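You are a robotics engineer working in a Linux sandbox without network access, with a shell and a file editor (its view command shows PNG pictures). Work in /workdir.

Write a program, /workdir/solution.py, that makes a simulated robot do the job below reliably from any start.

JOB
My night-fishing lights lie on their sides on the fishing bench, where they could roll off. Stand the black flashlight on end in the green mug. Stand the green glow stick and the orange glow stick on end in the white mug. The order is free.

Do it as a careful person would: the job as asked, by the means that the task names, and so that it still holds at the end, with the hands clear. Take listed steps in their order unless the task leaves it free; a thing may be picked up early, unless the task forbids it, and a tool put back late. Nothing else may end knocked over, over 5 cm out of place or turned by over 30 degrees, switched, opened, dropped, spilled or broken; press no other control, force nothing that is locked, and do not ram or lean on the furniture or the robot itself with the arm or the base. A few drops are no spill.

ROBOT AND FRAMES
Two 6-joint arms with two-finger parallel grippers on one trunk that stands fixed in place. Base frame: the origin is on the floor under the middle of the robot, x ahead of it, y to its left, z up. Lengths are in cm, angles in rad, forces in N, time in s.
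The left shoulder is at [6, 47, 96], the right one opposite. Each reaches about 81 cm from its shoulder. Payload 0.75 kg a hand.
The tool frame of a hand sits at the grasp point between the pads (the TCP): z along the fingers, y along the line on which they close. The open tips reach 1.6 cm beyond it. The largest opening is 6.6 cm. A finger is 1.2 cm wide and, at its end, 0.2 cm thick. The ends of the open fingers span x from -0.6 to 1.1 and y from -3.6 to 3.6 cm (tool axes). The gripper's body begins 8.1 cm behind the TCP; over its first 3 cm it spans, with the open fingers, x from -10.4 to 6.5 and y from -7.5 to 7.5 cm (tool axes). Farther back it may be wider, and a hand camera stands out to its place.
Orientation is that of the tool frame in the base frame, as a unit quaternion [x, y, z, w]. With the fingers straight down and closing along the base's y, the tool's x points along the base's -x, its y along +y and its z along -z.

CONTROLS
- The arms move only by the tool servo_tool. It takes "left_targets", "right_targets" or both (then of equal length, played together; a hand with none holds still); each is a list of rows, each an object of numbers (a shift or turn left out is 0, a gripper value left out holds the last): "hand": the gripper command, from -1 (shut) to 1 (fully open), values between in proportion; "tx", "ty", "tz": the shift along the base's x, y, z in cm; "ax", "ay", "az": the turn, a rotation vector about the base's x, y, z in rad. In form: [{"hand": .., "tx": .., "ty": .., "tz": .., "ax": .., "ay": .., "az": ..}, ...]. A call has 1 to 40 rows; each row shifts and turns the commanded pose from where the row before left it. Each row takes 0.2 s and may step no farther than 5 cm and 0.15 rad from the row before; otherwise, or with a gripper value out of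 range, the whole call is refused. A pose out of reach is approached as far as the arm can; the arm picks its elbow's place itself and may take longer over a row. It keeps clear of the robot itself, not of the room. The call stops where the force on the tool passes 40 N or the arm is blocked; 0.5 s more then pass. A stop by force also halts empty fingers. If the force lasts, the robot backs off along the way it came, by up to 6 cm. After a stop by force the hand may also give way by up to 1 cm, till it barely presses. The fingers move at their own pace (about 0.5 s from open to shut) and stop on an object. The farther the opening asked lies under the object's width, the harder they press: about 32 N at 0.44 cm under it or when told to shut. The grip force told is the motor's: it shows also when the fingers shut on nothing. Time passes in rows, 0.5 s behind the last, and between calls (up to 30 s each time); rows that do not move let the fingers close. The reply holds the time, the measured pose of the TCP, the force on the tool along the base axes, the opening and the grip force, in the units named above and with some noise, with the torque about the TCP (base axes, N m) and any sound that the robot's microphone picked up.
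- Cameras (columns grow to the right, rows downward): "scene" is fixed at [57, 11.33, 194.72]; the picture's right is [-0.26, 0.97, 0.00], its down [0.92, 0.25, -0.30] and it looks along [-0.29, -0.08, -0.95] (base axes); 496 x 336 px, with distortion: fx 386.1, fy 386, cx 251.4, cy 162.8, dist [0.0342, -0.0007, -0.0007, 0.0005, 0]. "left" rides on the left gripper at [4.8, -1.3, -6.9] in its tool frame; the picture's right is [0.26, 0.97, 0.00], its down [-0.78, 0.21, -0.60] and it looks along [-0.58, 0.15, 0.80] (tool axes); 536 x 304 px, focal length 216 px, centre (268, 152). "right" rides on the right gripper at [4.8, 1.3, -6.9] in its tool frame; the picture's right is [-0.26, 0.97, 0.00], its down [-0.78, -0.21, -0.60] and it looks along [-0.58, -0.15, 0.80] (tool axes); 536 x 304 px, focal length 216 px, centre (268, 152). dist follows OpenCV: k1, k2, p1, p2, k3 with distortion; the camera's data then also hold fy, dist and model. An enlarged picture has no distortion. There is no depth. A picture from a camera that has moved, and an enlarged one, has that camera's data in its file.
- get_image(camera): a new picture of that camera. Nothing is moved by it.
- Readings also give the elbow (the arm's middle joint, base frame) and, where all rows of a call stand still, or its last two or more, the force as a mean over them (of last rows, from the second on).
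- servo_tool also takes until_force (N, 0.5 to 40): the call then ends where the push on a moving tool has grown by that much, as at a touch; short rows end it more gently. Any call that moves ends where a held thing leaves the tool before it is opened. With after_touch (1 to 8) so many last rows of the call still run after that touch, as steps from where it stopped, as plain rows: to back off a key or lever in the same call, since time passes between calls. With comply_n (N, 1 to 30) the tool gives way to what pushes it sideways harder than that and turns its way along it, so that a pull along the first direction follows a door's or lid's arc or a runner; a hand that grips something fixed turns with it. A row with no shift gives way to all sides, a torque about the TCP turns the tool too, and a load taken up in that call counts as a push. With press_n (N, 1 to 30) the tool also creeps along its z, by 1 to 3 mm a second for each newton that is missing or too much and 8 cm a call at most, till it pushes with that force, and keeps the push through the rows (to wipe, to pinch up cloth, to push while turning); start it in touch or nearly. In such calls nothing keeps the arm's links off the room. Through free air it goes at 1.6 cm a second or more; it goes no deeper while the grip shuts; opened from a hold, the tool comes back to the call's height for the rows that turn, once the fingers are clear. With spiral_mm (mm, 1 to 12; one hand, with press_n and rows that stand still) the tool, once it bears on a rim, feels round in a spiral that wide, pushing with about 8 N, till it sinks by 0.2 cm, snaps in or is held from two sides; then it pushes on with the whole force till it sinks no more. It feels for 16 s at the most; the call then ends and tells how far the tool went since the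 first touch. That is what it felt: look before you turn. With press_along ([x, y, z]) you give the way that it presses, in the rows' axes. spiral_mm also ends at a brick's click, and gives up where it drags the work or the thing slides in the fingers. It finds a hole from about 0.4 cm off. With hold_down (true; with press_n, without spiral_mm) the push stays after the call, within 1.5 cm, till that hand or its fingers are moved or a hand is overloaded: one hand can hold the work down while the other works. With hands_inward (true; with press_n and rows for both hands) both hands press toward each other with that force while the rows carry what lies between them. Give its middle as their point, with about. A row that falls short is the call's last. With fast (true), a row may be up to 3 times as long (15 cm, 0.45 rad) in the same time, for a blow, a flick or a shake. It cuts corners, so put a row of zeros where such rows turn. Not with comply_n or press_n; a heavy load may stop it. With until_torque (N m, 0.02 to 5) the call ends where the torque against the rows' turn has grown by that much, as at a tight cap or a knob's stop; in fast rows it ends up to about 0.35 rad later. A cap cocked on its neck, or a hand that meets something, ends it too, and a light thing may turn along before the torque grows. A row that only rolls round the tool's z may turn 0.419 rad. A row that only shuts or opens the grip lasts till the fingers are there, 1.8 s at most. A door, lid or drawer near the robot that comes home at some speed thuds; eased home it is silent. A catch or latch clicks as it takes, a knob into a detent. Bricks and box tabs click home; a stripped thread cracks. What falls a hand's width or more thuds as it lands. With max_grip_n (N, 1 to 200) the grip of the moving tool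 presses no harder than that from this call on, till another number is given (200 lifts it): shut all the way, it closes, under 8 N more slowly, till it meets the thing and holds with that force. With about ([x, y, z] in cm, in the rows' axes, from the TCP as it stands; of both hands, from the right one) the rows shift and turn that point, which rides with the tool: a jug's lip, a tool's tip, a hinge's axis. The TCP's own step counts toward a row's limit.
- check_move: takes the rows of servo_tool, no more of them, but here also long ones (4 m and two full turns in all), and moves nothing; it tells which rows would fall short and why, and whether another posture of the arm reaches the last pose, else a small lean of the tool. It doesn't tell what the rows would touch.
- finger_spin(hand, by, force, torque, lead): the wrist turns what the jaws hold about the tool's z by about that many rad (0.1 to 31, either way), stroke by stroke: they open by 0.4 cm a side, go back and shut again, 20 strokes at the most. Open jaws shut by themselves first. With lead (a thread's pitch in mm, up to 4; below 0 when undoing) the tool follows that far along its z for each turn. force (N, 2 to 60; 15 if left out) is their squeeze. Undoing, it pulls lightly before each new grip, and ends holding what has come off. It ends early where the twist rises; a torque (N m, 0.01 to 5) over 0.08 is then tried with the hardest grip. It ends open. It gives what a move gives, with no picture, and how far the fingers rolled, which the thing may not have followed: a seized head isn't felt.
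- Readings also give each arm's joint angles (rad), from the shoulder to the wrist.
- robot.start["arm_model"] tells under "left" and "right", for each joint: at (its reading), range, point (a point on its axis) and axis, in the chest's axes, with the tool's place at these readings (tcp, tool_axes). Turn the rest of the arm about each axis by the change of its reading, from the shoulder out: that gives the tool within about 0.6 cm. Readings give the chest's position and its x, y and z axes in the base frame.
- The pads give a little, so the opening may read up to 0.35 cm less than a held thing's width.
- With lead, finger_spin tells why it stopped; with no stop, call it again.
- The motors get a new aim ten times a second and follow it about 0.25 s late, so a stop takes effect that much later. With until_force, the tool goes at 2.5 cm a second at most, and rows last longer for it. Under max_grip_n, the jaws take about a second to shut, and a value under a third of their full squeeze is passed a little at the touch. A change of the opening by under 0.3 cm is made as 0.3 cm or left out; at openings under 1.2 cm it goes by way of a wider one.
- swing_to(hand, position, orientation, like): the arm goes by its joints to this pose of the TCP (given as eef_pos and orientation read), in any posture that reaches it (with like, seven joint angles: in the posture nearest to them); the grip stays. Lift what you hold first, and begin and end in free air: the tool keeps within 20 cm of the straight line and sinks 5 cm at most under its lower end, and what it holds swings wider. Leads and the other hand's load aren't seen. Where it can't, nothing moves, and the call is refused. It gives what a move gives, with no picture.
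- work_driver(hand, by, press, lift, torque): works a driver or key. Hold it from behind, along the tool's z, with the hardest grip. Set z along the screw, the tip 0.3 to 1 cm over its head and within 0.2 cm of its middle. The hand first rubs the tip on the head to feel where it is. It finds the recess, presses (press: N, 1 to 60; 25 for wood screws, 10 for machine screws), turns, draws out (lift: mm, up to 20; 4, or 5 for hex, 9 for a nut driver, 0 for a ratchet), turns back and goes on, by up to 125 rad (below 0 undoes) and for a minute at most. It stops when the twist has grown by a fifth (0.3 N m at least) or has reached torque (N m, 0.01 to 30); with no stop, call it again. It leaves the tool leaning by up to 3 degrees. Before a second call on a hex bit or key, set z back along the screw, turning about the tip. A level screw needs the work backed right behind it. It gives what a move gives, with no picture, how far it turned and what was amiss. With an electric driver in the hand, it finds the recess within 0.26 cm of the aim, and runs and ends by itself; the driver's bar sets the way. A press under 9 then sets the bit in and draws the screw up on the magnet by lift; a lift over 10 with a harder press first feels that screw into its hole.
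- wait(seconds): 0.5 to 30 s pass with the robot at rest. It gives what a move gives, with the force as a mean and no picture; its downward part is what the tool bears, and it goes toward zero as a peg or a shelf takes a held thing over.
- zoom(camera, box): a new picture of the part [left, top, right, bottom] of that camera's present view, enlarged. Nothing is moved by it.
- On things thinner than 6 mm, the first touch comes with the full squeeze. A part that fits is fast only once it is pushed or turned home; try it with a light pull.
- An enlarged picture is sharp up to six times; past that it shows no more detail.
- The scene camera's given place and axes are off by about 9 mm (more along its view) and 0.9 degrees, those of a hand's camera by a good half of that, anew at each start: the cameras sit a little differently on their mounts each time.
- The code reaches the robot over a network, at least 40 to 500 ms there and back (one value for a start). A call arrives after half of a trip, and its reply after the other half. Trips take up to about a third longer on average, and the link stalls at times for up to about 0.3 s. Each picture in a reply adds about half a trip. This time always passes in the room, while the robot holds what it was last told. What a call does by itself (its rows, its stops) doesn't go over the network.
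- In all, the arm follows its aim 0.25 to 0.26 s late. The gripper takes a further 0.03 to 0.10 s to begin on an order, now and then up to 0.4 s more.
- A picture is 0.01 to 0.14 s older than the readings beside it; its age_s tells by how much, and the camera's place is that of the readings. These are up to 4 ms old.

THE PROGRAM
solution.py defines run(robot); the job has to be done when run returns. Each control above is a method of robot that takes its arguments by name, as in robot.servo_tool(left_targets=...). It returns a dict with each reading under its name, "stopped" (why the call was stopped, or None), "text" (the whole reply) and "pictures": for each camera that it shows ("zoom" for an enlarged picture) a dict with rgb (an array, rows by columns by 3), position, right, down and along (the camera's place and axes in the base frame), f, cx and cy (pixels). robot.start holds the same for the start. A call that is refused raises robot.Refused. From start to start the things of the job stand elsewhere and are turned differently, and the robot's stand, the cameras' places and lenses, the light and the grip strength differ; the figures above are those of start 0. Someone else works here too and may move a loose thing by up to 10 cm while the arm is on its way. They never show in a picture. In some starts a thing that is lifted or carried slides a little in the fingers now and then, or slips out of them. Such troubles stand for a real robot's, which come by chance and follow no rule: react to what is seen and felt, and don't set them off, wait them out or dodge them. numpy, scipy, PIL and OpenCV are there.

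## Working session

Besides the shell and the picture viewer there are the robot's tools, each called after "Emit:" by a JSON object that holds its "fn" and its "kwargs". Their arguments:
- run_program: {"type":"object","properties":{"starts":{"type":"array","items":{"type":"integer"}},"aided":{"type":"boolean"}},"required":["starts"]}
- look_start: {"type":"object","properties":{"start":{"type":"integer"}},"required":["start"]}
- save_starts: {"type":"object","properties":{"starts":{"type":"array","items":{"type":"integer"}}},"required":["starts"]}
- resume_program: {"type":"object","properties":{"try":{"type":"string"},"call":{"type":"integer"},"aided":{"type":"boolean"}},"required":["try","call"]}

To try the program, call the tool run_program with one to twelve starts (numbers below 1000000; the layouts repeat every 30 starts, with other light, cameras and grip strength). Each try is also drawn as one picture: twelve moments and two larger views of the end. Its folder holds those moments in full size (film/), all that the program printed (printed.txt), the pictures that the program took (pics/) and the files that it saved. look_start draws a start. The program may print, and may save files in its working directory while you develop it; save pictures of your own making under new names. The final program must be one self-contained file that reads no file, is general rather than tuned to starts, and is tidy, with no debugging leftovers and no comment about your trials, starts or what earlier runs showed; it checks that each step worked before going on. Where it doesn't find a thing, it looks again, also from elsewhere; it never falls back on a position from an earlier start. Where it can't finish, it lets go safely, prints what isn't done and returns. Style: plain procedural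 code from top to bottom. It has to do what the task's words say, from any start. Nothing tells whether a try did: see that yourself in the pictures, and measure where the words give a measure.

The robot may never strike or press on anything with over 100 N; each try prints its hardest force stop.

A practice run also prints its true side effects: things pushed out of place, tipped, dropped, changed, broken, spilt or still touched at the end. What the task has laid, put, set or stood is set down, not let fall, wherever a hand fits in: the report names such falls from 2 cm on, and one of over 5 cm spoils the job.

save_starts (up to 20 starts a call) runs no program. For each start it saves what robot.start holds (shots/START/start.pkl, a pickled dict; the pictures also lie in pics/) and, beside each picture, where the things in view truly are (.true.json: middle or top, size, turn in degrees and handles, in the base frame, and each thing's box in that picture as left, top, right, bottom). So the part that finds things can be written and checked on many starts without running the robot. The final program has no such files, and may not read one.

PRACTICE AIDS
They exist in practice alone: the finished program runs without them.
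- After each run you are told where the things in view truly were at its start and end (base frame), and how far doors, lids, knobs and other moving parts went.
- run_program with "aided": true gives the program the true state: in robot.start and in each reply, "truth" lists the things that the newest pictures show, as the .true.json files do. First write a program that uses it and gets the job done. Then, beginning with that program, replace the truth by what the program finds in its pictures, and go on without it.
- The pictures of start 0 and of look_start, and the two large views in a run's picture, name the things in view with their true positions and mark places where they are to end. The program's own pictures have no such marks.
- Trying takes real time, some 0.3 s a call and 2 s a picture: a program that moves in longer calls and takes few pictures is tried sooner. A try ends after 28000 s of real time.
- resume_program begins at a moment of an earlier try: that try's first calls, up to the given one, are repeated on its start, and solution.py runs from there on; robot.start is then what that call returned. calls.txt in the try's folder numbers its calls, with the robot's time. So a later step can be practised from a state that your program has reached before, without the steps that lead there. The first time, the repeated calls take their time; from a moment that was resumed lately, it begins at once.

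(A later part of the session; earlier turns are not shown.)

```bash
cd /workdir; cat src/a_head.py src/b_vision.py
```

```text
"""Stand the flashlight in the green mug and both glow sticks in the white mug.

Each light is gripped near one end with the hand leaning back, so that a quarter
turn leaves it hanging upright with the hand camera looking down along it.  The
scene camera gives the rough layout; the hand camera guides the last centimetres.
Lengths are in cm and angles in rad.  A pose is a pair (position, rotation matrix).
"""
import itertools

import cv2
import numpy as np
from scipy.ndimage import map_coordinates
from scipy.spatial.transform import Rotation

UP = np.array([0.0, 0.0, 1.0])
BENCH = 88.0
BENCH_AREA = (22.0, 76.0, -62.0, 58.0)
CLUTTER_PLANE, CLUTTER_CELL = BENCH + 1.0, 0.5
MUG_RADIUS, MUG_BORE = 3.9, 3.5
MUG_RIM, MUG_FLOOR = BENCH + 9.5, BENCH + 0.7

# The lights are prisms; radius is taken over the corners and rest is the height of the lying axis.
# They are approached with that opening and held at one of the slants, with the fingertips
# at one of the insets from the end that is to be the top (the best first).
# In its mug, a light feels for the floor down to sink below where that is expected.
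STICK = dict(cue="stick", length=14.0, radius=0.8, sides=6, rest=0.7, mug="white mug",
             opening=4.0, sink=1.5, insets=(3.0, 4.0, 1.8), slants=np.radians([60, 53, 67, 46, 74, 80]))
LIGHTS = {
    "flashlight": dict(cue="flashlight", length=10.0, radius=2.0, sides=8, rest=1.9, mug="green mug",
                       opening=6.6, sink=0.5, insets=(1.8,), slants=np.radians([52, 47, 57, 62])),
    "green stick": STICK,
    "orange stick": STICK,
}
MUGS = ("green mug", "white mug")

SIDE = {"right": 1, "left": -1}
UPPER_ARM, UPPER_ARM_BEND, FOREARM, HAND_LENGTH = 30.59, 0.1974, 30.0, 20.0
TIP = np.array([0.3, 0.0, 1.6])
FULL_OPENING = 6.6
# The joints' ranges, less the stretched elbow and the straight wrist, where the arm loses its way.
JOINT_LOW = np.array([-3.05, -1.81, 0.35, -3.05, 0.25, -3.05])
JOINT_HIGH = np.array([3.05, 1.22, 3.10, 3.05, 2.19, 3.05])
# A first guess at how far a joint's command has to lead before friction lets the joint move.
JOINT_PLAY = np.array([0.004, 0.016, 0.010, 0.004, 0.004, 0.004])
# Distances from the grip at which the hand stops to look on its way in.
STATIONS = (14.0, 7.0, 3.0)
LIFT = 13.0
# Heights over its final place at which a held light stops while the hand looks again.
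HEIGHTS = (10.0, 6.0, 0.7)
# How much the fingers open to let go, and how often the bench is looked over and a light tried.
RELEASE, ROUNDS = 1.1, 14
# Sideways leans of the hand, which keep its wide body off a mug beside the light.
ROLLS = (0.0, -0.18, 0.18, -0.36, 0.36, -0.52, 0.52, -0.66, 0.66)


# ---------------------------------------------------------------- geometry

def turn(vector):
    return Rotation.from_rotvec(vector).as_matrix()


def turn_vector(matrix):
    return Rotation.from_matrix(matrix).as_rotvec()


def unit(vector):
    return vector / np.linalg.norm(vector, axis=-1, keepdims=True)


def apart(first, second):
    """The level distance between two points."""
    return np.linalg.norm((first - second)[..., :2], axis=-1)


def level(heading):
    return np.stack([np.cos(heading), np.sin(heading), 0 * heading], -1)


def ring(radius, count=48, start=0.0):
    return radius * level(start + np.arange(count) * 2 * np.pi / count)


def place(pose, points):
    """Points of a body frame in the base frame."""
    return pose[0] + np.asarray(points) @ pose[1].T


def chain(outer, inner):
    return place(outer, inner[0]), outer[1] @ inner[1]


def inverse(pose):
    return -pose[1].T @ pose[0], pose[1].T


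def lying(centre, heading):
    """Pose of a lying light: z runs along it and y across it, level with the bench."""
    along = level(heading)
    return np.array(centre, float), np.column_stack([-UP, np.cross(UP, along), along])


def upright(foot, down, name, heading=0.0):
    """Pose of a light standing on its foot: z runs down along it and x toward the heading."""
    across = unit(np.cross(down, level(heading)))
    return foot - down * LIGHTS[name]["length"] / 2, np.column_stack([np.cross(across, down), across, down])


def light_corners(name, grown=0.0):
    light = LIGHTS[name]
    face, half = ring(light["radius"] + grown, light["sides"], np.pi / light["sides"]), light["length"] / 2 + grown
    return np.vstack([face - UP * half, face + UP * half])


def mug_corners(grown=0.0):
    """A mug's body; its frame is at the middle of the rim, with x toward the handle."""
    return np.vstack([ring(MUG_RADIUS + grown), ring(MUG_RADIUS + grown) - UP * (MUG_RIM - BENCH)])


def finger_corners(side, opening, back):
    """One finger in the tool frame, from its tip back to z = back."""
    corners = []
    for z in (TIP[2], back):
        depth = TIP[2] - z
        for x in (-0.2 - 0.35 * depth, 0.79 + 0.2 * depth):
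            for y in (0.04 + 0.094 * depth, 0.17 + 0.45 * depth):
                corners.append([x, side * (opening / 2 + y), z])
    return np.array(corners)


def grip_pose(name, slant, inset, roll=0.0):
    """The tool's pose in a light's frame: fingers at an angle to it, their tips inset from its top end."""
    light = LIGHTS[name]
    depth = min(0.6, light["rest"] - 0.5 * abs(np.cos(slant)) - 1.3 * light["radius"] * abs(np.sin(roll)))
    rotation = turn(roll * UP) @ turn([0, slant, 0])
    return np.array([depth, 0, inset - light["length"] / 2]) - rotation @ TIP, rotation


def backed(pose, distance):
    """A tool pose drawn back along its fingers."""
    return pose[0] - distance * pose[1][:, 2], pose[1]


def raised(pose, height):
    return pose[0] + height * UP, pose[1]


# ---------------------------------------------------------------- pictures

def ramp(value, low, high):
    return np.clip((value - low) / (high - low), 0, 1)


def camera_pose(picture):
    axes = np.column_stack([picture["right"], picture["down"], picture["along"]])
    return np.array(picture["position"], float), Rotation.from_matrix(axes).as_matrix()


def make_view(picture):
    """A picture's camera data and its colour cues, each taken relative to the bench's wood."""
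    rgb = cv2.GaussianBlur(picture["rgb"].astype(np.float32), (0, 0), 0.6)
    greenish = np.log((rgb[..., 1] + 10) / (rgb[..., 0] + 10))
    clipped = rgb[..., :2].max(2) > 248
    # Where wood is overexposed, its red and green are restored from its blue.
    burnt = ramp(rgb[..., :1], 246, 252) * ramp(rgb[..., 2:], 238, 222)
    rgb += burnt * np.maximum(rgb[..., 2:] * np.float32([1.6, 1.38, 1]) - rgb, 0)
    logs = np.log(rgb + 10)
    r, g, b = logs.transpose(2, 0, 1)
    wood = (r - b > 0.3) & (r - b < 0.7) & (g < r) & (g > r - 0.3) & (r > 4.8)
    wood_colour = np.median(logs[wood], 0) if wood.sum() > 500 else np.log([200, 170, 122])
    r, g, b = (logs - wood_colour.astype(np.float32)).transpose(2, 0, 1)
    bright, warm, cool = (r + g + b) / 3, r - b, (g + b) / 2 - r
    peak = np.maximum(r, g)
    vivid = ramp(np.where(clipped, np.maximum(peak, 0.1), peak) - b, 0.15, 0.8)
    stick = vivid * ramp(peak, -0.75, -0.45) * ramp(warm, -0.15, 0)
    # Seen along its length a stick looks pale, and only its hue tells it from wood, mug and fingers.
    lime = ramp(g - r + 0.5 * (g - b), 0.04, 0.4) * ramp(g - r, 0.05, 0.2)
    lime *= 1 - ramp(g - r, 0.35, 0.5) * ramp(warm, 0.1, -0.05)
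    cues = {
        "flashlight": ramp(-bright, 0.25, 1.2) * ramp(g - r, 0.45, 0.3) * ramp(warm, 0.3, 0.1),
        "stick": stick,
        "green stick": np.maximum(lime, stick * clipped * ramp(greenish, -0.08, -0.02)),
        "orange stick": np.maximum(ramp(r - g, 0.03, 0.25), stick * clipped * ramp(greenish, -0.03, -0.1)),
        "green": ramp(g - r, 0.25, 0.45) * ramp(warm, 0.25, 0.1),
        "grey": ramp(warm, -0.12, -0.25) * ramp(g - r, 0.4, 0.28),
        "wood": ramp(cool, 0.16, 0.08) * ramp(warm, 0.4, 0.28) * ramp(g - r, 0.16, 0.08) * ramp(bright, -0.9, -0.7),
        "cool": ramp(cool, 0.0, 0.28),
        "shade": -bright,
        "rough": ramp(cv2.morphologyEx(bright, cv2.MORPH_GRADIENT, np.ones((3, 3), np.uint8)), 0.15, 0.4),
    }
    return dict(picture, cues=cues, hidden=np.zeros(wood.shape, np.uint8), pose=camera_pose(picture))


def project(view, points):
    """Columns and rows at which points of the base frame show."""
    local = place(inverse(view["pose"]), points)
    depth = np.maximum(local[..., 2], 0.3)
    x, y = local[..., 0] / depth, local[..., 1] / depth
    if "dist" in view:
        k1, k2, p1, p2, k3 = view["dist"]
        rr = np.minimum(x * x + y * y, 2.0)
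        scale = 1 + rr * (k1 + rr * (k2 + rr * k3))
        x, y = (x * scale + 2 * p1 * x * y + p2 * (rr + 2 * x * x),
                y * scale + 2 * p2 * x * y + p1 * (rr + 2 * y * y))
    return np.stack([view["cx"] - 0.5 + view["f"] * x, view["cy"] - 0.5 + view.get("fy", view["f"]) * y], -1)


def sample(image, pixels, outside=0.0):
    return map_coordinates(image, [pixels[..., 1], pixels[..., 0]], order=1, cval=outside, output=np.float32)


def hide(view, points, margin=3):
    """Mark the part of the view that a convex body covers."""
    hull = cv2.convexHull(np.clip(project(view, points), -1e4, 1e4).round().astype(np.int32))
    cv2.fillConvexPoly(view["hidden"], hull, 1)
    cv2.polylines(view["hidden"], [hull], True, 1, 2 * margin + 1)


def silhouette(view, pose, corners, cue, count=100):
    """Points spread over a convex body's outline, with their outward directions in the picture."""
    pixels = project(view, place(pose, corners))
    order = cv2.convexHull(pixels.astype(np.float32), returnPoints=False).ravel()
    edges = pixels[np.roll(order, -1)] - pixels[order]
    ends = np.r_[0, np.cumsum(np.linalg.norm(edges, axis=1))]
    spots = np.interp((np.arange(count) + 0.5) / count * ends[-1], ends, np.arange(len(ends)))
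    edge, part = spots.astype(int), (spots % 1)[:, None]
    first, second = corners[order[edge]], corners[np.roll(order, -1)[edge]]
    depths = [np.maximum(place(chain(inverse(view["pose"]), pose), c)[:, 2:], 0.3) for c in (first, second)]
    part = part * depths[0] / (part * depths[0] + (1 - part) * depths[1])
    outward = unit(edges[edge][:, ::-1] * [1, -1])
    return first + part * (second - first), outward, cue


def find_edges(view, pose, outline, reach):
    """Search across an outline for the steepest fall of its cue; gives offsets and weights."""
    points, outward, cue = outline
    steps = np.arange(-reach - 1.5, reach + 1.6, 0.5)
    pixels = project(view, place(pose, points))[:, None] + steps[:, None] * outward[:, None]
    profile = sample(view["cues"][cue], pixels)
    covered = sample(view["hidden"], pixels, 1.0) > 0
    fall = np.where(covered[:, :-4] | covered[:, 4:], 0, profile[:, :-4] - profile[:, 4:])
    steps = steps[2:-2]
    best = 1 + np.argmax((fall * (1 - 0.3 * (steps / reach) ** 2))[:, 1:-1], 1)
    before, peak, after = (fall[np.arange(len(best)), best + k] for k in (-1, 0, 1))
    shift = np.clip(0.5 * (before - after) / np.minimum(before - 2 * peak + after, -1e-6), -1, 1)
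    return steps[best] + 0.5 * shift, ramp(peak, 0.08, 0.3), ~covered[:, covered.shape[1] // 2]


def fit_pose(view, outlines, pose, shift_sd, turn_sd, reach):
    """Move a pose until its outlines lie on the picture's edges.

    shift_sd (base axes) and turn_sd (body axes) say how far it may be from the given pose.
    Gives the pose and the number of outline points on an edge, over all and over the unhidden ones.
    """
    def moved(x):
        return pose[0] + x[:3], pose[1] @ turn(x[3:])

    stiffness = 1 / np.r_[np.ones(3) * shift_sd, np.ones(3) * turn_sd]
    x = np.zeros(6)
    for span in np.maximum(2.5, reach * 0.7 ** np.arange(9)):
        parts = outlines(moved(x))
        found = [find_edges(view, moved(x), part, span) for part in parts]
        points, outward = (np.vstack([part[k] for part in parts]) for k in (0, 1))
        offset, strength, visible = (np.concatenate([part[k] for part in found]) for k in range(3))

        def across(x):
            return np.sum(project(view, place(moved(x), points)) * outward, 1)

        goal = across(x) + offset
        for tolerance in (span, span / 2.5, span / 5, span / 5):
            miss = goal - across(x)
            slope = np.column_stack([(across(x + 1e-4 * e) - across(x)) / 1e-4 for e in np.eye(6)])
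            weight = strength / (1 + (miss / tolerance) ** 2) / span ** 2
            x = x + np.linalg.solve(slope.T @ (weight[:, None] * slope) + np.diag(stiffness ** 2),
                                    slope.T @ (weight * miss) - stiffness ** 2 * x)
    on_edge = np.sum((strength > 0.3) & (abs(goal - across(x)) < 1.2))
    return moved(x), on_edge / len(points), on_edge / max(visible.sum(), 1)


def light_outline(view, pose, corners, cue):
    """A light's outline, with enough points on each end to tell where it is."""
    points, outward, _ = silhouette(view, pose, corners, cue, 600)
    part = np.round(points[:, 2] / corners[:, 2].max() * 0.5001)
    groups = [group for group in (np.flatnonzero(part == end) for end in (-1, 0, 1)) if len(group)]
    counts = [max(18, len(group) // 8) for group in groups]
    chosen = np.concatenate([group[np.arange(count) * len(group) // count] for group, count in zip(groups, counts)])
    return points[chosen], outward[chosen], cue


def light_colour(view, name, cue, pose, grown):
    """The mean of a cue along a line that runs outside a light's outline, or inside it."""
    pixels = project(view, place(pose, light_outline(view, pose, light_corners(name, grown), cue)[0]))
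    seen = sample(view["hidden"], pixels, 1.0) == 0
    return np.sum(sample(view["cues"][cue], pixels) * seen) / (seen.sum() + 4)


def light_contrast(view, name, cue, pose):
    return light_colour(view, name, cue, pose, -0.3) - light_colour(view, name, cue, pose, 0.6)


def fit_light(view, name, cue, guesses, shift_sd, tilt_sd, reach):
    """Fit a light's prism from the likeliest of some poses, turned both to a face and to an edge."""
    corners = light_corners(name)
    guesses = sorted(guesses, key=lambda pose: -light_contrast(view, name, cue, pose))
    fits = [fit_pose(view, lambda at: [light_outline(view, at, corners, cue)], (pose[0], pose[1] @ turn(roll * UP)),
                     shift_sd, np.r_[np.ones(2) * tilt_sd, 0.15], reach)
            for pose in guesses[:2] for roll in (0, np.pi / LIGHTS[name]["sides"])]
    return max(fits, key=lambda fit: fit[1])


def nearby(pose, reach, angle):
    """Poses of a lying light all round a given one."""
    steps = np.linspace(-reach, reach, 7)
    return [(place(pose, [0, across, along]), turn(swivel * UP) @ pose[1])
            for across in steps for along in 1.5 * steps for swivel in (-angle, 0, angle)]


def fit_mug(view, pose, shift_sd, tilt_sd, reach):
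    """Fit a mug by its outline and the edge of its floor; its frame is at the middle of the rim."""
    floor = ring(MUG_BORE) - UP * (MUG_RIM - MUG_FLOOR)

    def outlines(at):
        points, outward, cue = silhouette(view, at, floor, "shade", 50)
        eye = place(inverse(at), view["pose"][0])
        at_rim = points + (eye - points) * (points[:, 2:] / (points[:, 2:] - eye[2]))
        seen = np.linalg.norm(at_rim, axis=1) < MUG_BORE - 0.3
        return [silhouette(view, at, mug_corners(), "cool"), (points[seen], outward[seen], cue)]

    return fit_pose(view, outlines, pose, shift_sd, [tilt_sd, tilt_sd, 1e-3], reach)


def fit_mug_below(view, mug, reach):
    """Fit a mug that shows only in part, between the fingers, from the likeliest places within reach."""
    points, outward, _ = silhouette(view, mug, mug_corners(), "cool")
    off_handle = (points[:, 0] < 0) | (abs(points[:, 1]) > 1.2)
    steps = np.arange(-reach, reach, 0.15)
    shifts = np.array([shift for shift in itertools.product(steps, steps, [0]) if np.linalg.norm(shift) < reach])
    outline, bore, lip = (project(view, place(mug, line) + shifts[:, None])
                          for line in (points[off_handle], ring(MUG_BORE - 0.4, 100), ring(MUG_BORE + 0.2, 100)))
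    pairs = [("cool", outline - span * outward[off_handle], outline + span * outward[off_handle]) for span in (2, 5)]
    score, fits = -0.5 * np.linalg.norm(shifts, axis=1), []
    for cue, inner, outer in pairs + [("shade", bore, lip)]:
        seen = sample(view["hidden"], inner, 1.0) + sample(view["hidden"], outer, 1.0) == 0
        contrast = sample(view["cues"][cue], inner) - sample(view["cues"][cue], outer)
        score += np.sum((np.clip(contrast, -0.3, 0.5) - 0.1) * seen, 1)

    def outlines(at):
        return [silhouette(view, at, mug_corners(), "cool"), silhouette(view, at, ring(MUG_BORE), "shade", 50)]

    for _ in range(3):
        best = shifts[np.argmax(score)]
        score[np.linalg.norm(shifts - best, axis=1) < 0.5] = -np.inf
        fits.append(fit_pose(view, outlines, (mug[0] + best, np.eye(3)), [0.5, 0.5, 0.3], [0.035, 0.035, 1e-3], 5))
    return max(fits, key=lambda fit: fit[1])


def overhead(view, cue, height, area, cell):
    """A cue mapped onto a level plane, with the mask of what the camera sees of that plane."""
    x, y = np.meshgrid(np.arange(area[0], area[1], cell), np.arange(area[2], area[3], cell), indexing="ij")
    points = np.dstack([x, y, np.full(x.shape, height)])
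    pixels = project(view, points)
    seen = (sample(view["hidden"], pixels, 1.0) == 0).astype(np.float32)
    return sample(view["cues"][cue], pixels) * seen, seen, points


def around(point, reach):
    return point[0] - reach, point[0] + reach, point[1] - reach, point[1] + reach


def mean_under(image, shape):
    return cv2.filter2D(image, -1, shape.astype(np.float32) / shape.sum(), borderType=cv2.BORDER_CONSTANT)


def spot_lights(view, name, edge, count, cell=0.25):
    """The likeliest poses of a light of this kind lying on the bench: its colour in the midst of wood."""
    light = LIGHTS[name]
    colour, seen, points = overhead(view, light["cue"], BENCH + light["rest"], (edge + 0.5, *BENCH_AREA[1:]), cell)
    wood = overhead(view, "wood", BENCH + light["rest"], (edge + 0.5, *BENCH_AREA[1:]), cell)[0]
    grid = np.mgrid[-38:39, -38:39] * cell
    headings, scores = np.arange(0, np.pi, np.pi / 36), []
    for heading in headings:
        along = abs(grid[0] * np.cos(heading) + grid[1] * np.sin(heading)) - light["length"] / 2
        across = abs(grid[1] * np.cos(heading) - grid[0] * np.sin(heading)) - light["radius"]
        gap = np.maximum(along, across)
        body, border = gap < -0.15, (gap > 0.7) & (gap < 2.0)
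        contrast = mean_under(colour, body) - mean_under(colour, border)
        scores.append(contrast * ramp(mean_under(wood, border) / (mean_under(seen, border) + 0.02), 0.45, 0.7))
    score, best, poses = np.max(scores, 0), np.argmax(scores, 0), []
    while len(poses) < count and score.max() > 0.2:
        at = np.unravel_index(np.argmax(score), score.shape)
        poses.append(lying(points[at], headings[best[at]]))
        x, y, z = np.moveaxis(abs(place(inverse(poses[-1]), points)), -1, 0)
        score[(y < light["radius"] + 1.0) & (z < light["length"])] = 0
    return poses


def spot_mugs(view, area, count, cell=0.2):
    """The likeliest places of mug rims within an area: a bright lip round grey, in the midst of wood."""
    grey, seen, points = overhead(view, "grey", MUG_RIM, area, cell)
    wood, green, stick, shade = (overhead(view, cue, MUG_RIM, area, cell)[0] for cue in ("wood", "green", "stick", "shade"))
    radius, shade = np.hypot(*np.mgrid[-27:28, -27:28]) * cell, np.minimum(shade, 0.5)

    def band(image, inner, outer):
        shape = (radius >= inner) & (radius < outer)
        return mean_under(image, shape) / np.maximum(mean_under(seen * (1 - stick), shape), 0.45)

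    lip = band(shade, 2.6, 3.3) - band(shade, MUG_BORE, MUG_RADIUS - 0.1)
    score = band(grey, 2.2, 3.5) * ramp(band(wood + green, 4.1, 5.0), 0.1, 0.9) * (0.5 + ramp(lip, -0.2, 0.4) / 2)
    spots = []
    while len(spots) < count and score.max() > 0.15:
        centre = points[np.unravel_index(np.argmax(score), score.shape)]
        spots.append(((centre, np.eye(3)), score.max()))
        score[np.linalg.norm(points - centre, axis=2) < 2 * MUG_BORE] = 0
    return spots


def bench_edge(view):
    """The x of the bench's front edge."""
    wood, seen, points = overhead(view, "wood", BENCH, BENCH_AREA, CLUTTER_CELL)
    share = wood.sum(1) / (seen.sum(1) + 1)
    return points[np.argmax(share > 0.6 * share.max()), 0, 0]


def map_clutter(view, things):
    """Distance maps to whatever else covers the bench, split into big (tall) and small (low) things."""
    known = dict(view, hidden=view["hidden"].copy())
    for name, pose in things.items():
        if name in MUGS:
            hide(known, place(pose, mug_corners(1.3)))
            hide(known, place(pose, list(itertools.product((3, 8.5), (-1.5, 1.5), (0, -8)))))
        else:
            hide(known, place(pose, light_corners(name)), margin=5)
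    wood, seen, points = overhead(view, "wood", CLUTTER_PLANE, BENCH_AREA, CLUTTER_CELL)
    rough, uncovered, _ = overhead(known, "rough", CLUTTER_PLANE, BENCH_AREA, CLUTTER_CELL)
    x, edge = points[..., 0], bench_edge(view)
    unknown = (seen > 0) & (uncovered > 0) & (x > edge + 3)
    other, rough = (((wood < 0.5) & unknown).astype(np.uint8), ((rough > 0.3) & unknown).astype(np.uint8))

    def disc(radius):
        return cv2.getStructuringElement(cv2.MORPH_ELLIPSE, (int(radius / CLUTTER_CELL) * 2 + 1,) * 2)

    other = cv2.morphologyEx(other, cv2.MORPH_OPEN, disc(0.5))
    big = cv2.morphologyEx(cv2.morphologyEx(other, cv2.MORPH_CLOSE, disc(0.5)), cv2.MORPH_OPEN, disc(2.5))
    tall = (cv2.dilate(big, disc(5)) * other > 0) | ((seen == 0) & (x > edge + 27))
    rough = cv2.morphologyEx(cv2.morphologyEx(rough, cv2.MORPH_CLOSE, disc(1.0)), cv2.MORPH_OPEN, disc(1.0))
    low = (rough > 0) | ((seen == 0) & (x > edge))

    def distance(mask):
        return CLUTTER_CELL * cv2.distanceTransform((~mask).astype(np.uint8), cv2.DIST_L2, 5)

    return dict(eye=view["pose"][0], origin=points[0, 0], edge=edge, tall=distance(tall), low=distance(low))
```

```bash
cd /workdir; cat src/c_plan.py src/d_motion.py
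```

```text
# ---------------------------------------------------------------- arm model and planning

def spin(axis, angles):
    return turn(np.multiply.outer(angles, np.eye(3)[axis]))


def shoulder(hand):
    return np.array([6.0, -47.0 * SIDE[hand], 96.0])


def arm_pose(hand, joints):
    """Tool position, tool rotation and forearm direction for joint angles (one set or many)."""
    q = np.moveaxis(joints, -1, 0)
    base = spin(2, SIDE[hand] * q[0])
    forearm = base @ spin(1, q[1] + q[2])
    tool = forearm @ spin(2, SIDE[hand] * q[3]) @ spin(1, q[4]) @ spin(2, SIDE[hand] * q[5])
    elbow = shoulder(hand) + UPPER_ARM * (base @ spin(1, q[1] + UPPER_ARM_BEND))[..., 2]
    return elbow + FOREARM * forearm[..., 2] + HAND_LENGTH * tool[..., 2], tool, forearm[..., 2]


def joints_for(hand, poses):
    """Joint angles for tool poses; a pose out of reach gives the stretched arm."""
    position, tool = (np.array([pose[k] for pose in poses]) for k in (0, 1))
    x, y, z = (position - HAND_LENGTH * tool[..., 2] - shoulder(hand)).T
    cosine = (x * x + y * y + z * z - UPPER_ARM ** 2 - FOREARM ** 2) / (2 * UPPER_ARM * FOREARM)
    elbow = np.arccos(np.clip(cosine, -1, 1))
    pitch = np.arctan2(np.hypot(x, y), z) - np.arctan2(FOREARM * np.sin(elbow), UPPER_ARM + FOREARM * np.cos(elbow))
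    yaw = np.arctan2(y, x)
    wrist = (spin(2, yaw) @ spin(1, pitch + elbow)).transpose(0, 2, 1) @ tool
    return np.column_stack([
        SIDE[hand] * yaw, pitch - UPPER_ARM_BEND, elbow + UPPER_ARM_BEND,
        SIDE[hand] * np.arctan2(wrist[:, 1, 2], wrist[:, 0, 2]), np.arccos(np.clip(wrist[:, 2, 2], -1, 1)),
        SIDE[hand] * np.arctan2(wrist[:, 2, 1], -wrist[:, 2, 0])])


def park_pose(hand):
    return np.array([30.0, -47.0 * SIDE[hand], 116.0]), np.diag([-1.0, 1.0, -1.0])


def park_posture(hand):
    return joints_for(hand, [park_pose(hand)])[0]


def headroom(joints):
    """The least distance to a joint's limit over a run of postures; negative if the run breaks."""
    if len(joints) > 1 and abs(np.diff(joints, axis=0)).max() > 1.2:
        return -1.0
    return min((joints - JOINT_LOW).min(), (JOINT_HIGH - joints).min())


def hand_balls(hand, opening):
    """Balls (x, y, z, radius) in the tool frame that cover the hand; the first four are the fingertips."""
    finger = [(0.25, 0.3, 1.1, 0.55), (0.15, 0.6, -0.2, 0.85)]
    finger += [(x * side, y, z, r) for x, y, z, r in ((0.6, 1.0, -1.9, 1.1), (1.1, 1.4, -4.2, 1.5), (0.9, 1.5, -6.7, 1.6))
               for side in (-1, 1)]
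    balls = [(x, side * (opening / 2 + y), z, r) for x, y, z, r in finger for side in (-1, 1)]
    balls += [(x, y, -9.5, 1.8) for x in (-1.9, 1.5) for y in np.linspace(-6.1, 6.1, 7)]
    balls += [(5.6, 1.5 * SIDE[hand], -8.4, 1.3), (-5, 0, -11.5, 2.2), (-9, -0.6, -12, 3), (-9, 0.6, -12, 3)]
    return np.array(balls + [(0, 0, z, 3.4) for z in (-13, -16.5, -20)])


def light_balls(name, pose):
    light = LIGHTS[name]
    centres = place(pose, np.outer(np.linspace(-1, 1, 9), UP) * (light["length"] - light["radius"]) / 2)
    return np.column_stack([centres, np.full(9, light["radius"])])


def box_gap(*excess):
    """Signed distance to a box, given how far a point lies beyond each pair of its sides."""
    excess = np.stack(np.broadcast_arrays(*excess))
    return np.linalg.norm(np.maximum(excess, 0), axis=0) + np.minimum(excess.max(0), 0)


def gap_to_things(world, points, skip=()):
    """Distance from points to the nearest thing on the bench; the world's slack is added for loose things."""
    height, gap = points[..., 2], np.inf
    for name, pose in world["things"].items():
        if name in skip:
            continue
        x, y, z = np.moveaxis(place(inverse(pose), points), -1, 0)
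        if name in MUGS:
            gap = np.minimum(gap, box_gap(np.hypot(x, y) - MUG_RADIUS, height - MUG_RIM))
            gap = np.minimum(gap, box_gap(abs(x - 5.5) - 2.2, abs(y) - 0.8, height - MUG_RIM + 0.5))
        else:
            light = LIGHTS[name]
            gap = np.minimum(gap, box_gap(np.hypot(x, y) - light["radius"], abs(z) - light["length"] / 2))
    return np.minimum(gap + world["slack"], gap_to_clutter(world["clutter"], points, 2 * world["slack"]))


def gap_to_clutter(clutter, points, slack):
    """Distance from points to the other things, which are known only by the wood that they hide."""
    def on_map(kind, height, of):
        eye = clutter["eye"]
        ground = eye + (of - eye) * (eye[2] - CLUTTER_PLANE) / (eye[2] - height)
        cells = (ground - clutter["origin"])[..., :2] / CLUTTER_CELL
        return map_coordinates(clutter[kind], np.moveaxis(cells, -1, 0), order=1, mode="nearest")

    height = points[..., 2]
    beside = np.minimum(on_map("tall", CLUTTER_PLANE, points), on_map("tall", BENCH + 10, points))
    behind = 0.8 * on_map("tall", np.minimum(height, BENCH + 40)[..., None], points)
    tall = box_gap(np.maximum(beside, behind), height - BENCH - 27)
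    return np.minimum(tall, box_gap(on_map("low", CLUTTER_PLANE, points) + slack, height - BENCH - 3))


def clearance(world, hand, joints, opening, held=None, skip=()):
    """For each posture, the least gap from the arm, and the (name, pose in the tool) it holds, to the room."""
    position, tool, forearm = arm_pose(hand, joints)
    balls = hand_balls(hand, opening)
    near_bench = np.arange(len(balls)) < 4
    if held:
        balls = np.vstack([balls, light_balls(*held)])
        near_bench = np.r_[near_bench, np.ones(9, bool)]
    centres = position[:, None] + balls[:, :3] @ tool.transpose(0, 2, 1)
    arm = (position - HAND_LENGTH * tool[..., 2])[:, None] - np.array([[5], [11], [17], [23]]) * forearm[:, None]
    centres, radii = np.concatenate([centres, arm], 1), np.r_[balls[:, 3], [3.3] * 4]
    over_bench = np.where(np.r_[near_bench, [False] * 4], np.inf, centres[..., 2] - BENCH)
    return (np.minimum(gap_to_things(world, centres, skip), over_bench) - radii).min(1)


def swing_shapes(hand, first, last, held, part):
    """Runs of postures from one to another: direct and arched ones first, then ones that bulge every way.

    What is held is kept on a straight line where that can be done.
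    """
    middle, hump = held[1][0] if held else np.zeros(3), abs(np.sin(np.pi * part)) ** 0.7
    for straight, arch, pace in itertools.product((True, False) if held else (False,), (0, 3, 6, 10, 15), (1, 2, 0.5)):
        share = np.hstack([np.tile(part, 3), np.tile(1 - (1 - part ** max(pace, 1)) ** max(1 / pace, 1), 3)])
        position, tool, _ = arm_pose(hand, first + (last - first) * share)
        line = position + tool @ middle
        line = line[0] + part * (line[-1] - line[0]) if straight else line
        yield joints_for(hand, list(zip(line - tool @ middle + arch * hump * UP, tool)))
    for bulge in sorted(np.random.default_rng(0).normal(0, 0.3, (200, 6)), key=np.linalg.norm):
        yield first + (last - first) * part + bulge * hump


def plan_swing(world, hand, first, last, opening, held=None):
    """A run of postures from one to another that keeps clear of the things and over the bench; or None."""
    skip = held[:1] if held else ()
    part = np.linspace(0, 1, int(abs(last - first).max() / 0.08) + 10)[:, None]
    ends = clearance(world, hand, np.array([first, last]), opening, held, skip)
    wanted = np.minimum(2.5, np.minimum(ends[0] + 8 * part[:, 0], ends[1] + 8 * (1 - part[:, 0])) - 0.5)
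    room = min(0.0, headroom(first[None]), headroom(last[None])) - 0.05
    for joints in swing_shapes(hand, first, last, held, part):
        position = arm_pose(hand, joints)[0]
        nearest, _, lowest = position.min(0) - position[[0, -1]].min(0)
        if (headroom(joints) > room and abs(np.diff(joints, axis=0)).max() < 0.3 and nearest > -5 and lowest > -2.5
                and (clearance(world, hand, joints, opening, held, skip) >= wanted).all()):
            return joints
    return None


def rating(room, gap):
    """How comfortable a move is, from its joint headroom and its gap to the things around."""
    return 8 * min(room, 0.25) + 1.5 * min(gap, 2.0) if room > 0.06 and gap > 0.8 else -np.inf


def plan_grips(world, name, pose, insets, slants):
    """The possible ways to take a lying light, the best first."""
    opening, plans = LIGHTS[name]["opening"] - world["slack"], []
    for hand, end, inset, slant, roll in itertools.product(SIDE, (0, np.pi), insets, slants, ROLLS):
        light = (pose[0], turn(end * UP) @ pose[1])
        grip = grip_pose(name, slant, inset, roll)
        tool = chain(light, grip)
        way_in = joints_for(hand, [backed(tool, back) for back in (STATIONS[0], 10.5, 7, 4.5, 2, 0)])
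        if headroom(way_in) <= 0.06:
            continue
        gap = (clearance(world, hand, way_in, opening, skip=[name]) - [1.5, 0.8, 0.4, 0, 0, 0]).min()
        cost = 0.15 * list(slants).index(slant) + 0.3 * insets.index(inset) + 6 * roll ** 2
        cost += 0.4 * world["tried"].count((name, hand, slant))
        for draw_back in (0.0, 0.5, 1.0) if gap > 0.8 else ():
            lift = [raised(backed(tool, part * draw_back / tool[1][2, 2] * -1), part * (1 - draw_back))
                    for part in np.linspace(0, LIFT, 6)]
            way_out = joints_for(hand, lift)
            gap_out = clearance(world, hand, way_out, opening, (name, inverse(grip)), [name]).min()
            score = rating(min(headroom(way_in), headroom(way_out)), min(gap, gap_out + 0.5))
            if score > -np.inf:
                plans.append(dict(name=name, hand=hand, light=light, grip=grip, slant=slant, inset=inset,
                                  opening=opening, start=way_in[0], lift=lift[-1][0] - tool[0], lifted=way_out[-1],
                                  score=score - cost - 0.8 * draw_back))
    return sorted(plans, key=lambda plan: -plan["score"])


def stand_spot(world, name):
    """Where a light's foot goes, from the mug's middle, and the way down along it.

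    The sticks share their mug, so each goes to one side of it and leans a little outward.
    """
    mug = LIGHTS[name]["mug"]
    if name == "flashlight":
        return np.zeros(3), -UP
    sides = ring(1.0, 24)
    others = [light_balls(other, world["things"][other])[:, :3] - world["things"][mug][0]
              for other in world["standing"] if LIGHTS[other]["mug"] == mug]
    side = sides[0]
    if others:
        apart = np.linalg.norm(1.7 * sides[:, None, :2] - np.vstack(others)[:, :2], axis=2)
        side = sides[np.argmax(apart.min(1) + 0.2 * apart.mean(1))]
    return 1.5 * side, -unit(UP + 0.06 * side)


def plan_stands(world, hand, held, posture):
    """The postures from which a held light can be lowered into its mug, the best first."""
    name, in_hand = held
    mug, width, plans = LIGHTS[name]["mug"], 2 * LIGHTS[name]["radius"] + 1, []
    offset, down = stand_spot(world, name)
    foot = world["things"][mug][0] + offset - UP * (MUG_RIM - MUG_FLOOR)
    for heading, hover in itertools.product(np.arange(-2.6, 2.61, 0.13), (12.0, 17.0)):
        tool = chain(upright(foot, down, name, heading), inverse(in_hand))
        way_in = joints_for(hand, [raised(tool, height) for height in (hover, 8, 4, 0)] + [backed(tool, 5)])
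        if headroom(way_in) > 0.06:
            gap = clearance(world, hand, way_in, width, skip=[name, mug]).min() + 0.3
            score = rating(headroom(way_in) - 0.08, gap) - 0.05 * hover - 0.25 * abs(way_in[0] - posture).max()
            if score > -np.inf and clearance(world, hand, way_in[:1], width, held, [name])[0] > 1.8:
                plans.append((score, way_in[0]))
    return [joints for _, joints in sorted(plans, key=lambda plan: -plan[0])]


def plan_direct(world, name):
    """The best way to take a lying light from where it is straight to its mug, or None."""
    light, failed = LIGHTS[name], []
    for grip in plan_grips(world, name, world["things"][name], light["insets"], light["slants"]):
        hand, held = grip["hand"], (name, inverse(grip["grip"]))
        kind = hand, grip["slant"], grip["light"][1][0, 2] > 0
        if failed.count(kind) >= 2:
            continue
        stands = plan_stands(world, hand, held, grip["lifted"])[:3]
        if (any(plan_swing(world, hand, grip["lifted"], goal, 2 * light["radius"], held) is not None for goal in stands)
                and plan_swing(world, hand, park_posture(hand), grip["start"], grip["opening"]) is not None):
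            return dict(grip, direct=True)
        failed.append(kind)
    return None


def plan_lays(world, hand, held, origin):
    """Tool poses, one after another, that lay a held light on a free spot from which it can go to its mug."""
    name, (position, rotation) = held
    light, edge = LIGHTS[name], world["clutter"]["edge"]
    across = unit(np.cross([0, 1, 0], rotation[:, 2]))
    squared = np.column_stack([across, np.cross(rotation[:, 2], across), rotation[:, 2]])
    grips = ((taker, grip_pose(name, slant, light["insets"][0])) for slant in light["slants"] for taker in SIDE)
    grips = list(itertools.islice(((taker, grip) for taker, grip in grips
                                   if plan_stands(world, taker, (name, inverse(grip)), park_posture(taker))), 3))

    def is_free(hand, tool):
        way = [backed(tool, STATIONS[0]), backed(tool, 6), tool, raised(tool, 6), raised(tool, LIFT)]
        way = joints_for(hand, way)
        return headroom(way) > 0.15 and clearance(world, hand, way, light["opening"], skip=[name]).min() > 1.3

    spots = [lying([x, y, BENCH + light["rest"]], heading) for x in np.arange(edge + 4, 60, 2.5)
             for y in np.arange(-42, 42, 3) for heading in np.arange(-2.4, 2.41, 0.4)]
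    axes = np.array([light_balls(name, spot)[:, :3] for spot in spots])
    free = np.minimum(gap_to_things(world, axes, [name]) - light["radius"], axes[..., 0] - edge).min(1)
    order = np.argsort(0.04 * np.linalg.norm(axes[:, 4] - origin, axis=1) - np.minimum(free, 5))
    for roll, index in itertools.product((0.0, -0.35, 0.35), order[free[order] > 2] if grips else ()):
        tool = chain(spots[index], inverse((position, squared @ turn(roll * UP))))
        ends = spots[index], (spots[index][0], turn(np.pi * UP) @ spots[index][1])
        if is_free(hand, tool) and any(is_free(taker, chain(end, grip)) for taker, grip in grips for end in ends):
            yield tool


def plan_relay(world, name):
    """A way to take a light that can't go straight to its mug, so as to lay it somewhere better; or None."""
    pose, failed = world["things"][name], []
    insets = tuple(LIGHTS[name]["length"] * share for share in (0.5, 0.35, 0.2, 0.11))
    for grip in plan_grips(world, name, pose, insets, np.radians([90, 75, 105, 60, 120, 48])):
        hand, held = grip["hand"], (name, inverse(grip["grip"]))
        if (hand, grip["slant"]) in failed:
            continue
        if (plan_swing(world, hand, park_posture(hand), grip["start"], grip["opening"]) is not None
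                and next(plan_lays(dict(world, slack=0.0), hand, held, pose[0]), None) is not None):
            return dict(grip, direct=False)
        failed.append((hand, grip["slant"]))
    return None


def plan_next(world):
    """The plan for the light that is easiest to take now, or None; at a pinch it may brush loose things."""
    names = [name for name, light in LIGHTS.items()
             if name in world["things"] and light["mug"] in world["things"] and name not in world["standing"]]
    for slack, planner in itertools.product((0.0, 0.7, 1.4), (plan_direct, plan_relay)):
        plans = [plan for plan in (planner(dict(world, slack=slack), name) for name in names) if plan]
        if plans:
            return max(plans, key=lambda plan: plan["score"])
    return None


# ---------------------------------------------------------------- moving the arms

def read_pose(reply, hand):
    return np.array(reply[f"{hand}_eef_pos"], float), Rotation.from_quat(reply[f"{hand}_orientation"]).as_matrix()


def make_arm(robot, hand):
    """An arm's state: its readings, its camera's mount and what is known of its errors.

    twist turns the tool frame as read into the true one; lead is how far each joint's command is ahead
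    within its play; held is the name of the light in the fingers and its pose in the tool frame.
    """
    pose = read_pose(robot.start, hand)
    mount = chain(inverse(pose), camera_pose(robot.start["pictures"][hand]))
    return dict(hand=hand, read=pose, width=robot.start[f"{hand}_width"], given_mount=mount, mount=mount,
                mount_fit=0.5, twist=np.eye(3), play=JOINT_PLAY, lead=np.zeros(6), held=None)


def tool_pose(arm):
    return arm["read"][0], arm["read"][1] @ arm["twist"]


def posture(arm):
    return joints_for(arm["hand"], [tool_pose(arm)])[0]


def steps_between(first, last, step):
    """Equal shifts and turns that lead from one pose to another."""
    shift, swing = last[0] - first[0], turn_vector(last[1] @ first[1].T)
    count = int(max(np.linalg.norm(shift) / step, np.linalg.norm(swing) / 0.13)) + 1
    return [(shift / count, swing / count)] * count


def rows_through(poses, step):
    """The rows that shift and turn the commanded pose through a run of poses."""
    return [dict(zip(("tx", "ty", "tz", "ax", "ay", "az"), np.concatenate(row).tolist()))
            for first, last in zip(poses, poses[1:]) for row in steps_between(first, last, step)]


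def send(robot, arm, rows):
    """Play rows on an arm; tells whether they ran to their end."""
    for first in range(0, len(rows), 40):
        reply = robot.servo_tool(**{f"{arm['hand']}_targets": rows[first:first + 40]})
        arm.update(read=read_pose(reply, arm["hand"]), width=reply[f"{arm['hand']}_width"])
        if reply["stopped"]:
            return False
    return True


def follow(robot, arm, poses, step=2.5):
    """Lead the tool along straight lines through poses, taking up each joint's play where it turns back."""
    path = [arm["read"]]
    for position, rotation in poses:
        for shift, swing in steps_between(path[-1], (position, rotation @ arm["twist"].T), step):
            path.append((path[-1][0] + shift, turn(swing) @ path[-1][1]))
    joints, leads = joints_for(arm["hand"], path), [arm["lead"]]
    for change in np.diff(joints, axis=0):
        leads.append(np.clip(leads[-1] + 8 * change, -arm["play"], arm["play"]))
    aims = list(zip(*arm_pose(arm["hand"], joints + leads - leads[0])[:2]))
    if not send(robot, arm, rows_through(aims, step + 0.5)):
        arm["lead"] = np.zeros(6)
        return False
    arm["lead"] = leads[-1]
    if abs(joints[-1] - joints[0]).max() < 0.15:
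        taken_up = leads[-1] - leads[0] + joints[-1] - joints_for(arm["hand"], [arm["read"]])[0]
        reversed_ = abs(leads[-1] - leads[0]) > 1.6 * arm["play"]
        play = np.clip(0.4 * arm["play"] + 0.3 * abs(taken_up), 0.4 * JOINT_PLAY, 2 * JOINT_PLAY)
        arm["play"] = np.where(reversed_, play, arm["play"])
        arm["lead"] = np.clip(np.where(abs(leads[-1]) > 0.9 * abs(arm["play"]), 2 * leads[-1], leads[0] + taken_up),
                              -arm["play"], arm["play"])
    return True


def ease_off(robot, arm, lag):
    """Take back the part of the command by which it lies beyond the tool, so that nothing is pressed."""
    position, rotation, _ = arm_pose(arm["hand"], joints_for(arm["hand"], [arm["read"]])[0] + arm["lead"])
    send(robot, arm, rows_through([(position + lag, rotation), arm["read"]], 0.5))
    arm["lead"] = np.zeros(6)


def go_to(robot, arm, pose, tolerance=0.25):
    """Go straight to a pose and correct what is left over; tells whether nothing held the tool up."""
    lag = np.zeros(3)
    for _ in range(3):
        if not follow(robot, arm, [pose], 1.0):
            return False
        miss = pose[0] - arm["read"][0]
        lag += miss
        if np.linalg.norm(lag) > 1.7:
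            ease_off(robot, arm, lag)
            return False
        if np.linalg.norm(miss) < tolerance:
            break
    return True


def touch_down(robot, arm, pose, sink):
    """Lower the tool to a pose and on, by sink at most, till it trails its command; then ease off."""
    aim, free = pose[0][2], follow(robot, arm, [pose], 0.5)
    while free and aim > pose[0][2] - sink + 0.1 and arm["read"][0][2] - aim < 0.35:
        aim, free = aim - 0.25, follow(robot, arm, [raised(tool_pose(arm), -0.25)])
    if free:
        ease_off(robot, arm, UP * min(0.0, aim - arm["read"][0][2]))


def swing(robot, world, arm, goal):
    """Take the arm through free air to a posture."""
    joints = plan_swing(world, arm["hand"], posture(arm), goal, arm["width"], arm["held"])
    return joints is not None and follow(robot, arm, list(zip(*arm_pose(arm["hand"], joints[1:])[:2])))


def set_fingers(robot, arm, opening):
    return send(robot, arm, [{"hand": float(np.clip(2 * opening / FULL_OPENING - 1, -1, 1))}])


def park(robot, world, arm):
    """Take an empty hand to its place out of the scene camera's view, by way of a rise if need be."""
    for _ in range(3):
        if swing(robot, world, arm, park_posture(arm["hand"])):
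            break
        follow(robot, arm, [raised(backed(tool_pose(arm), 3), 4)])
    arm["twist"] = np.eye(3)
```

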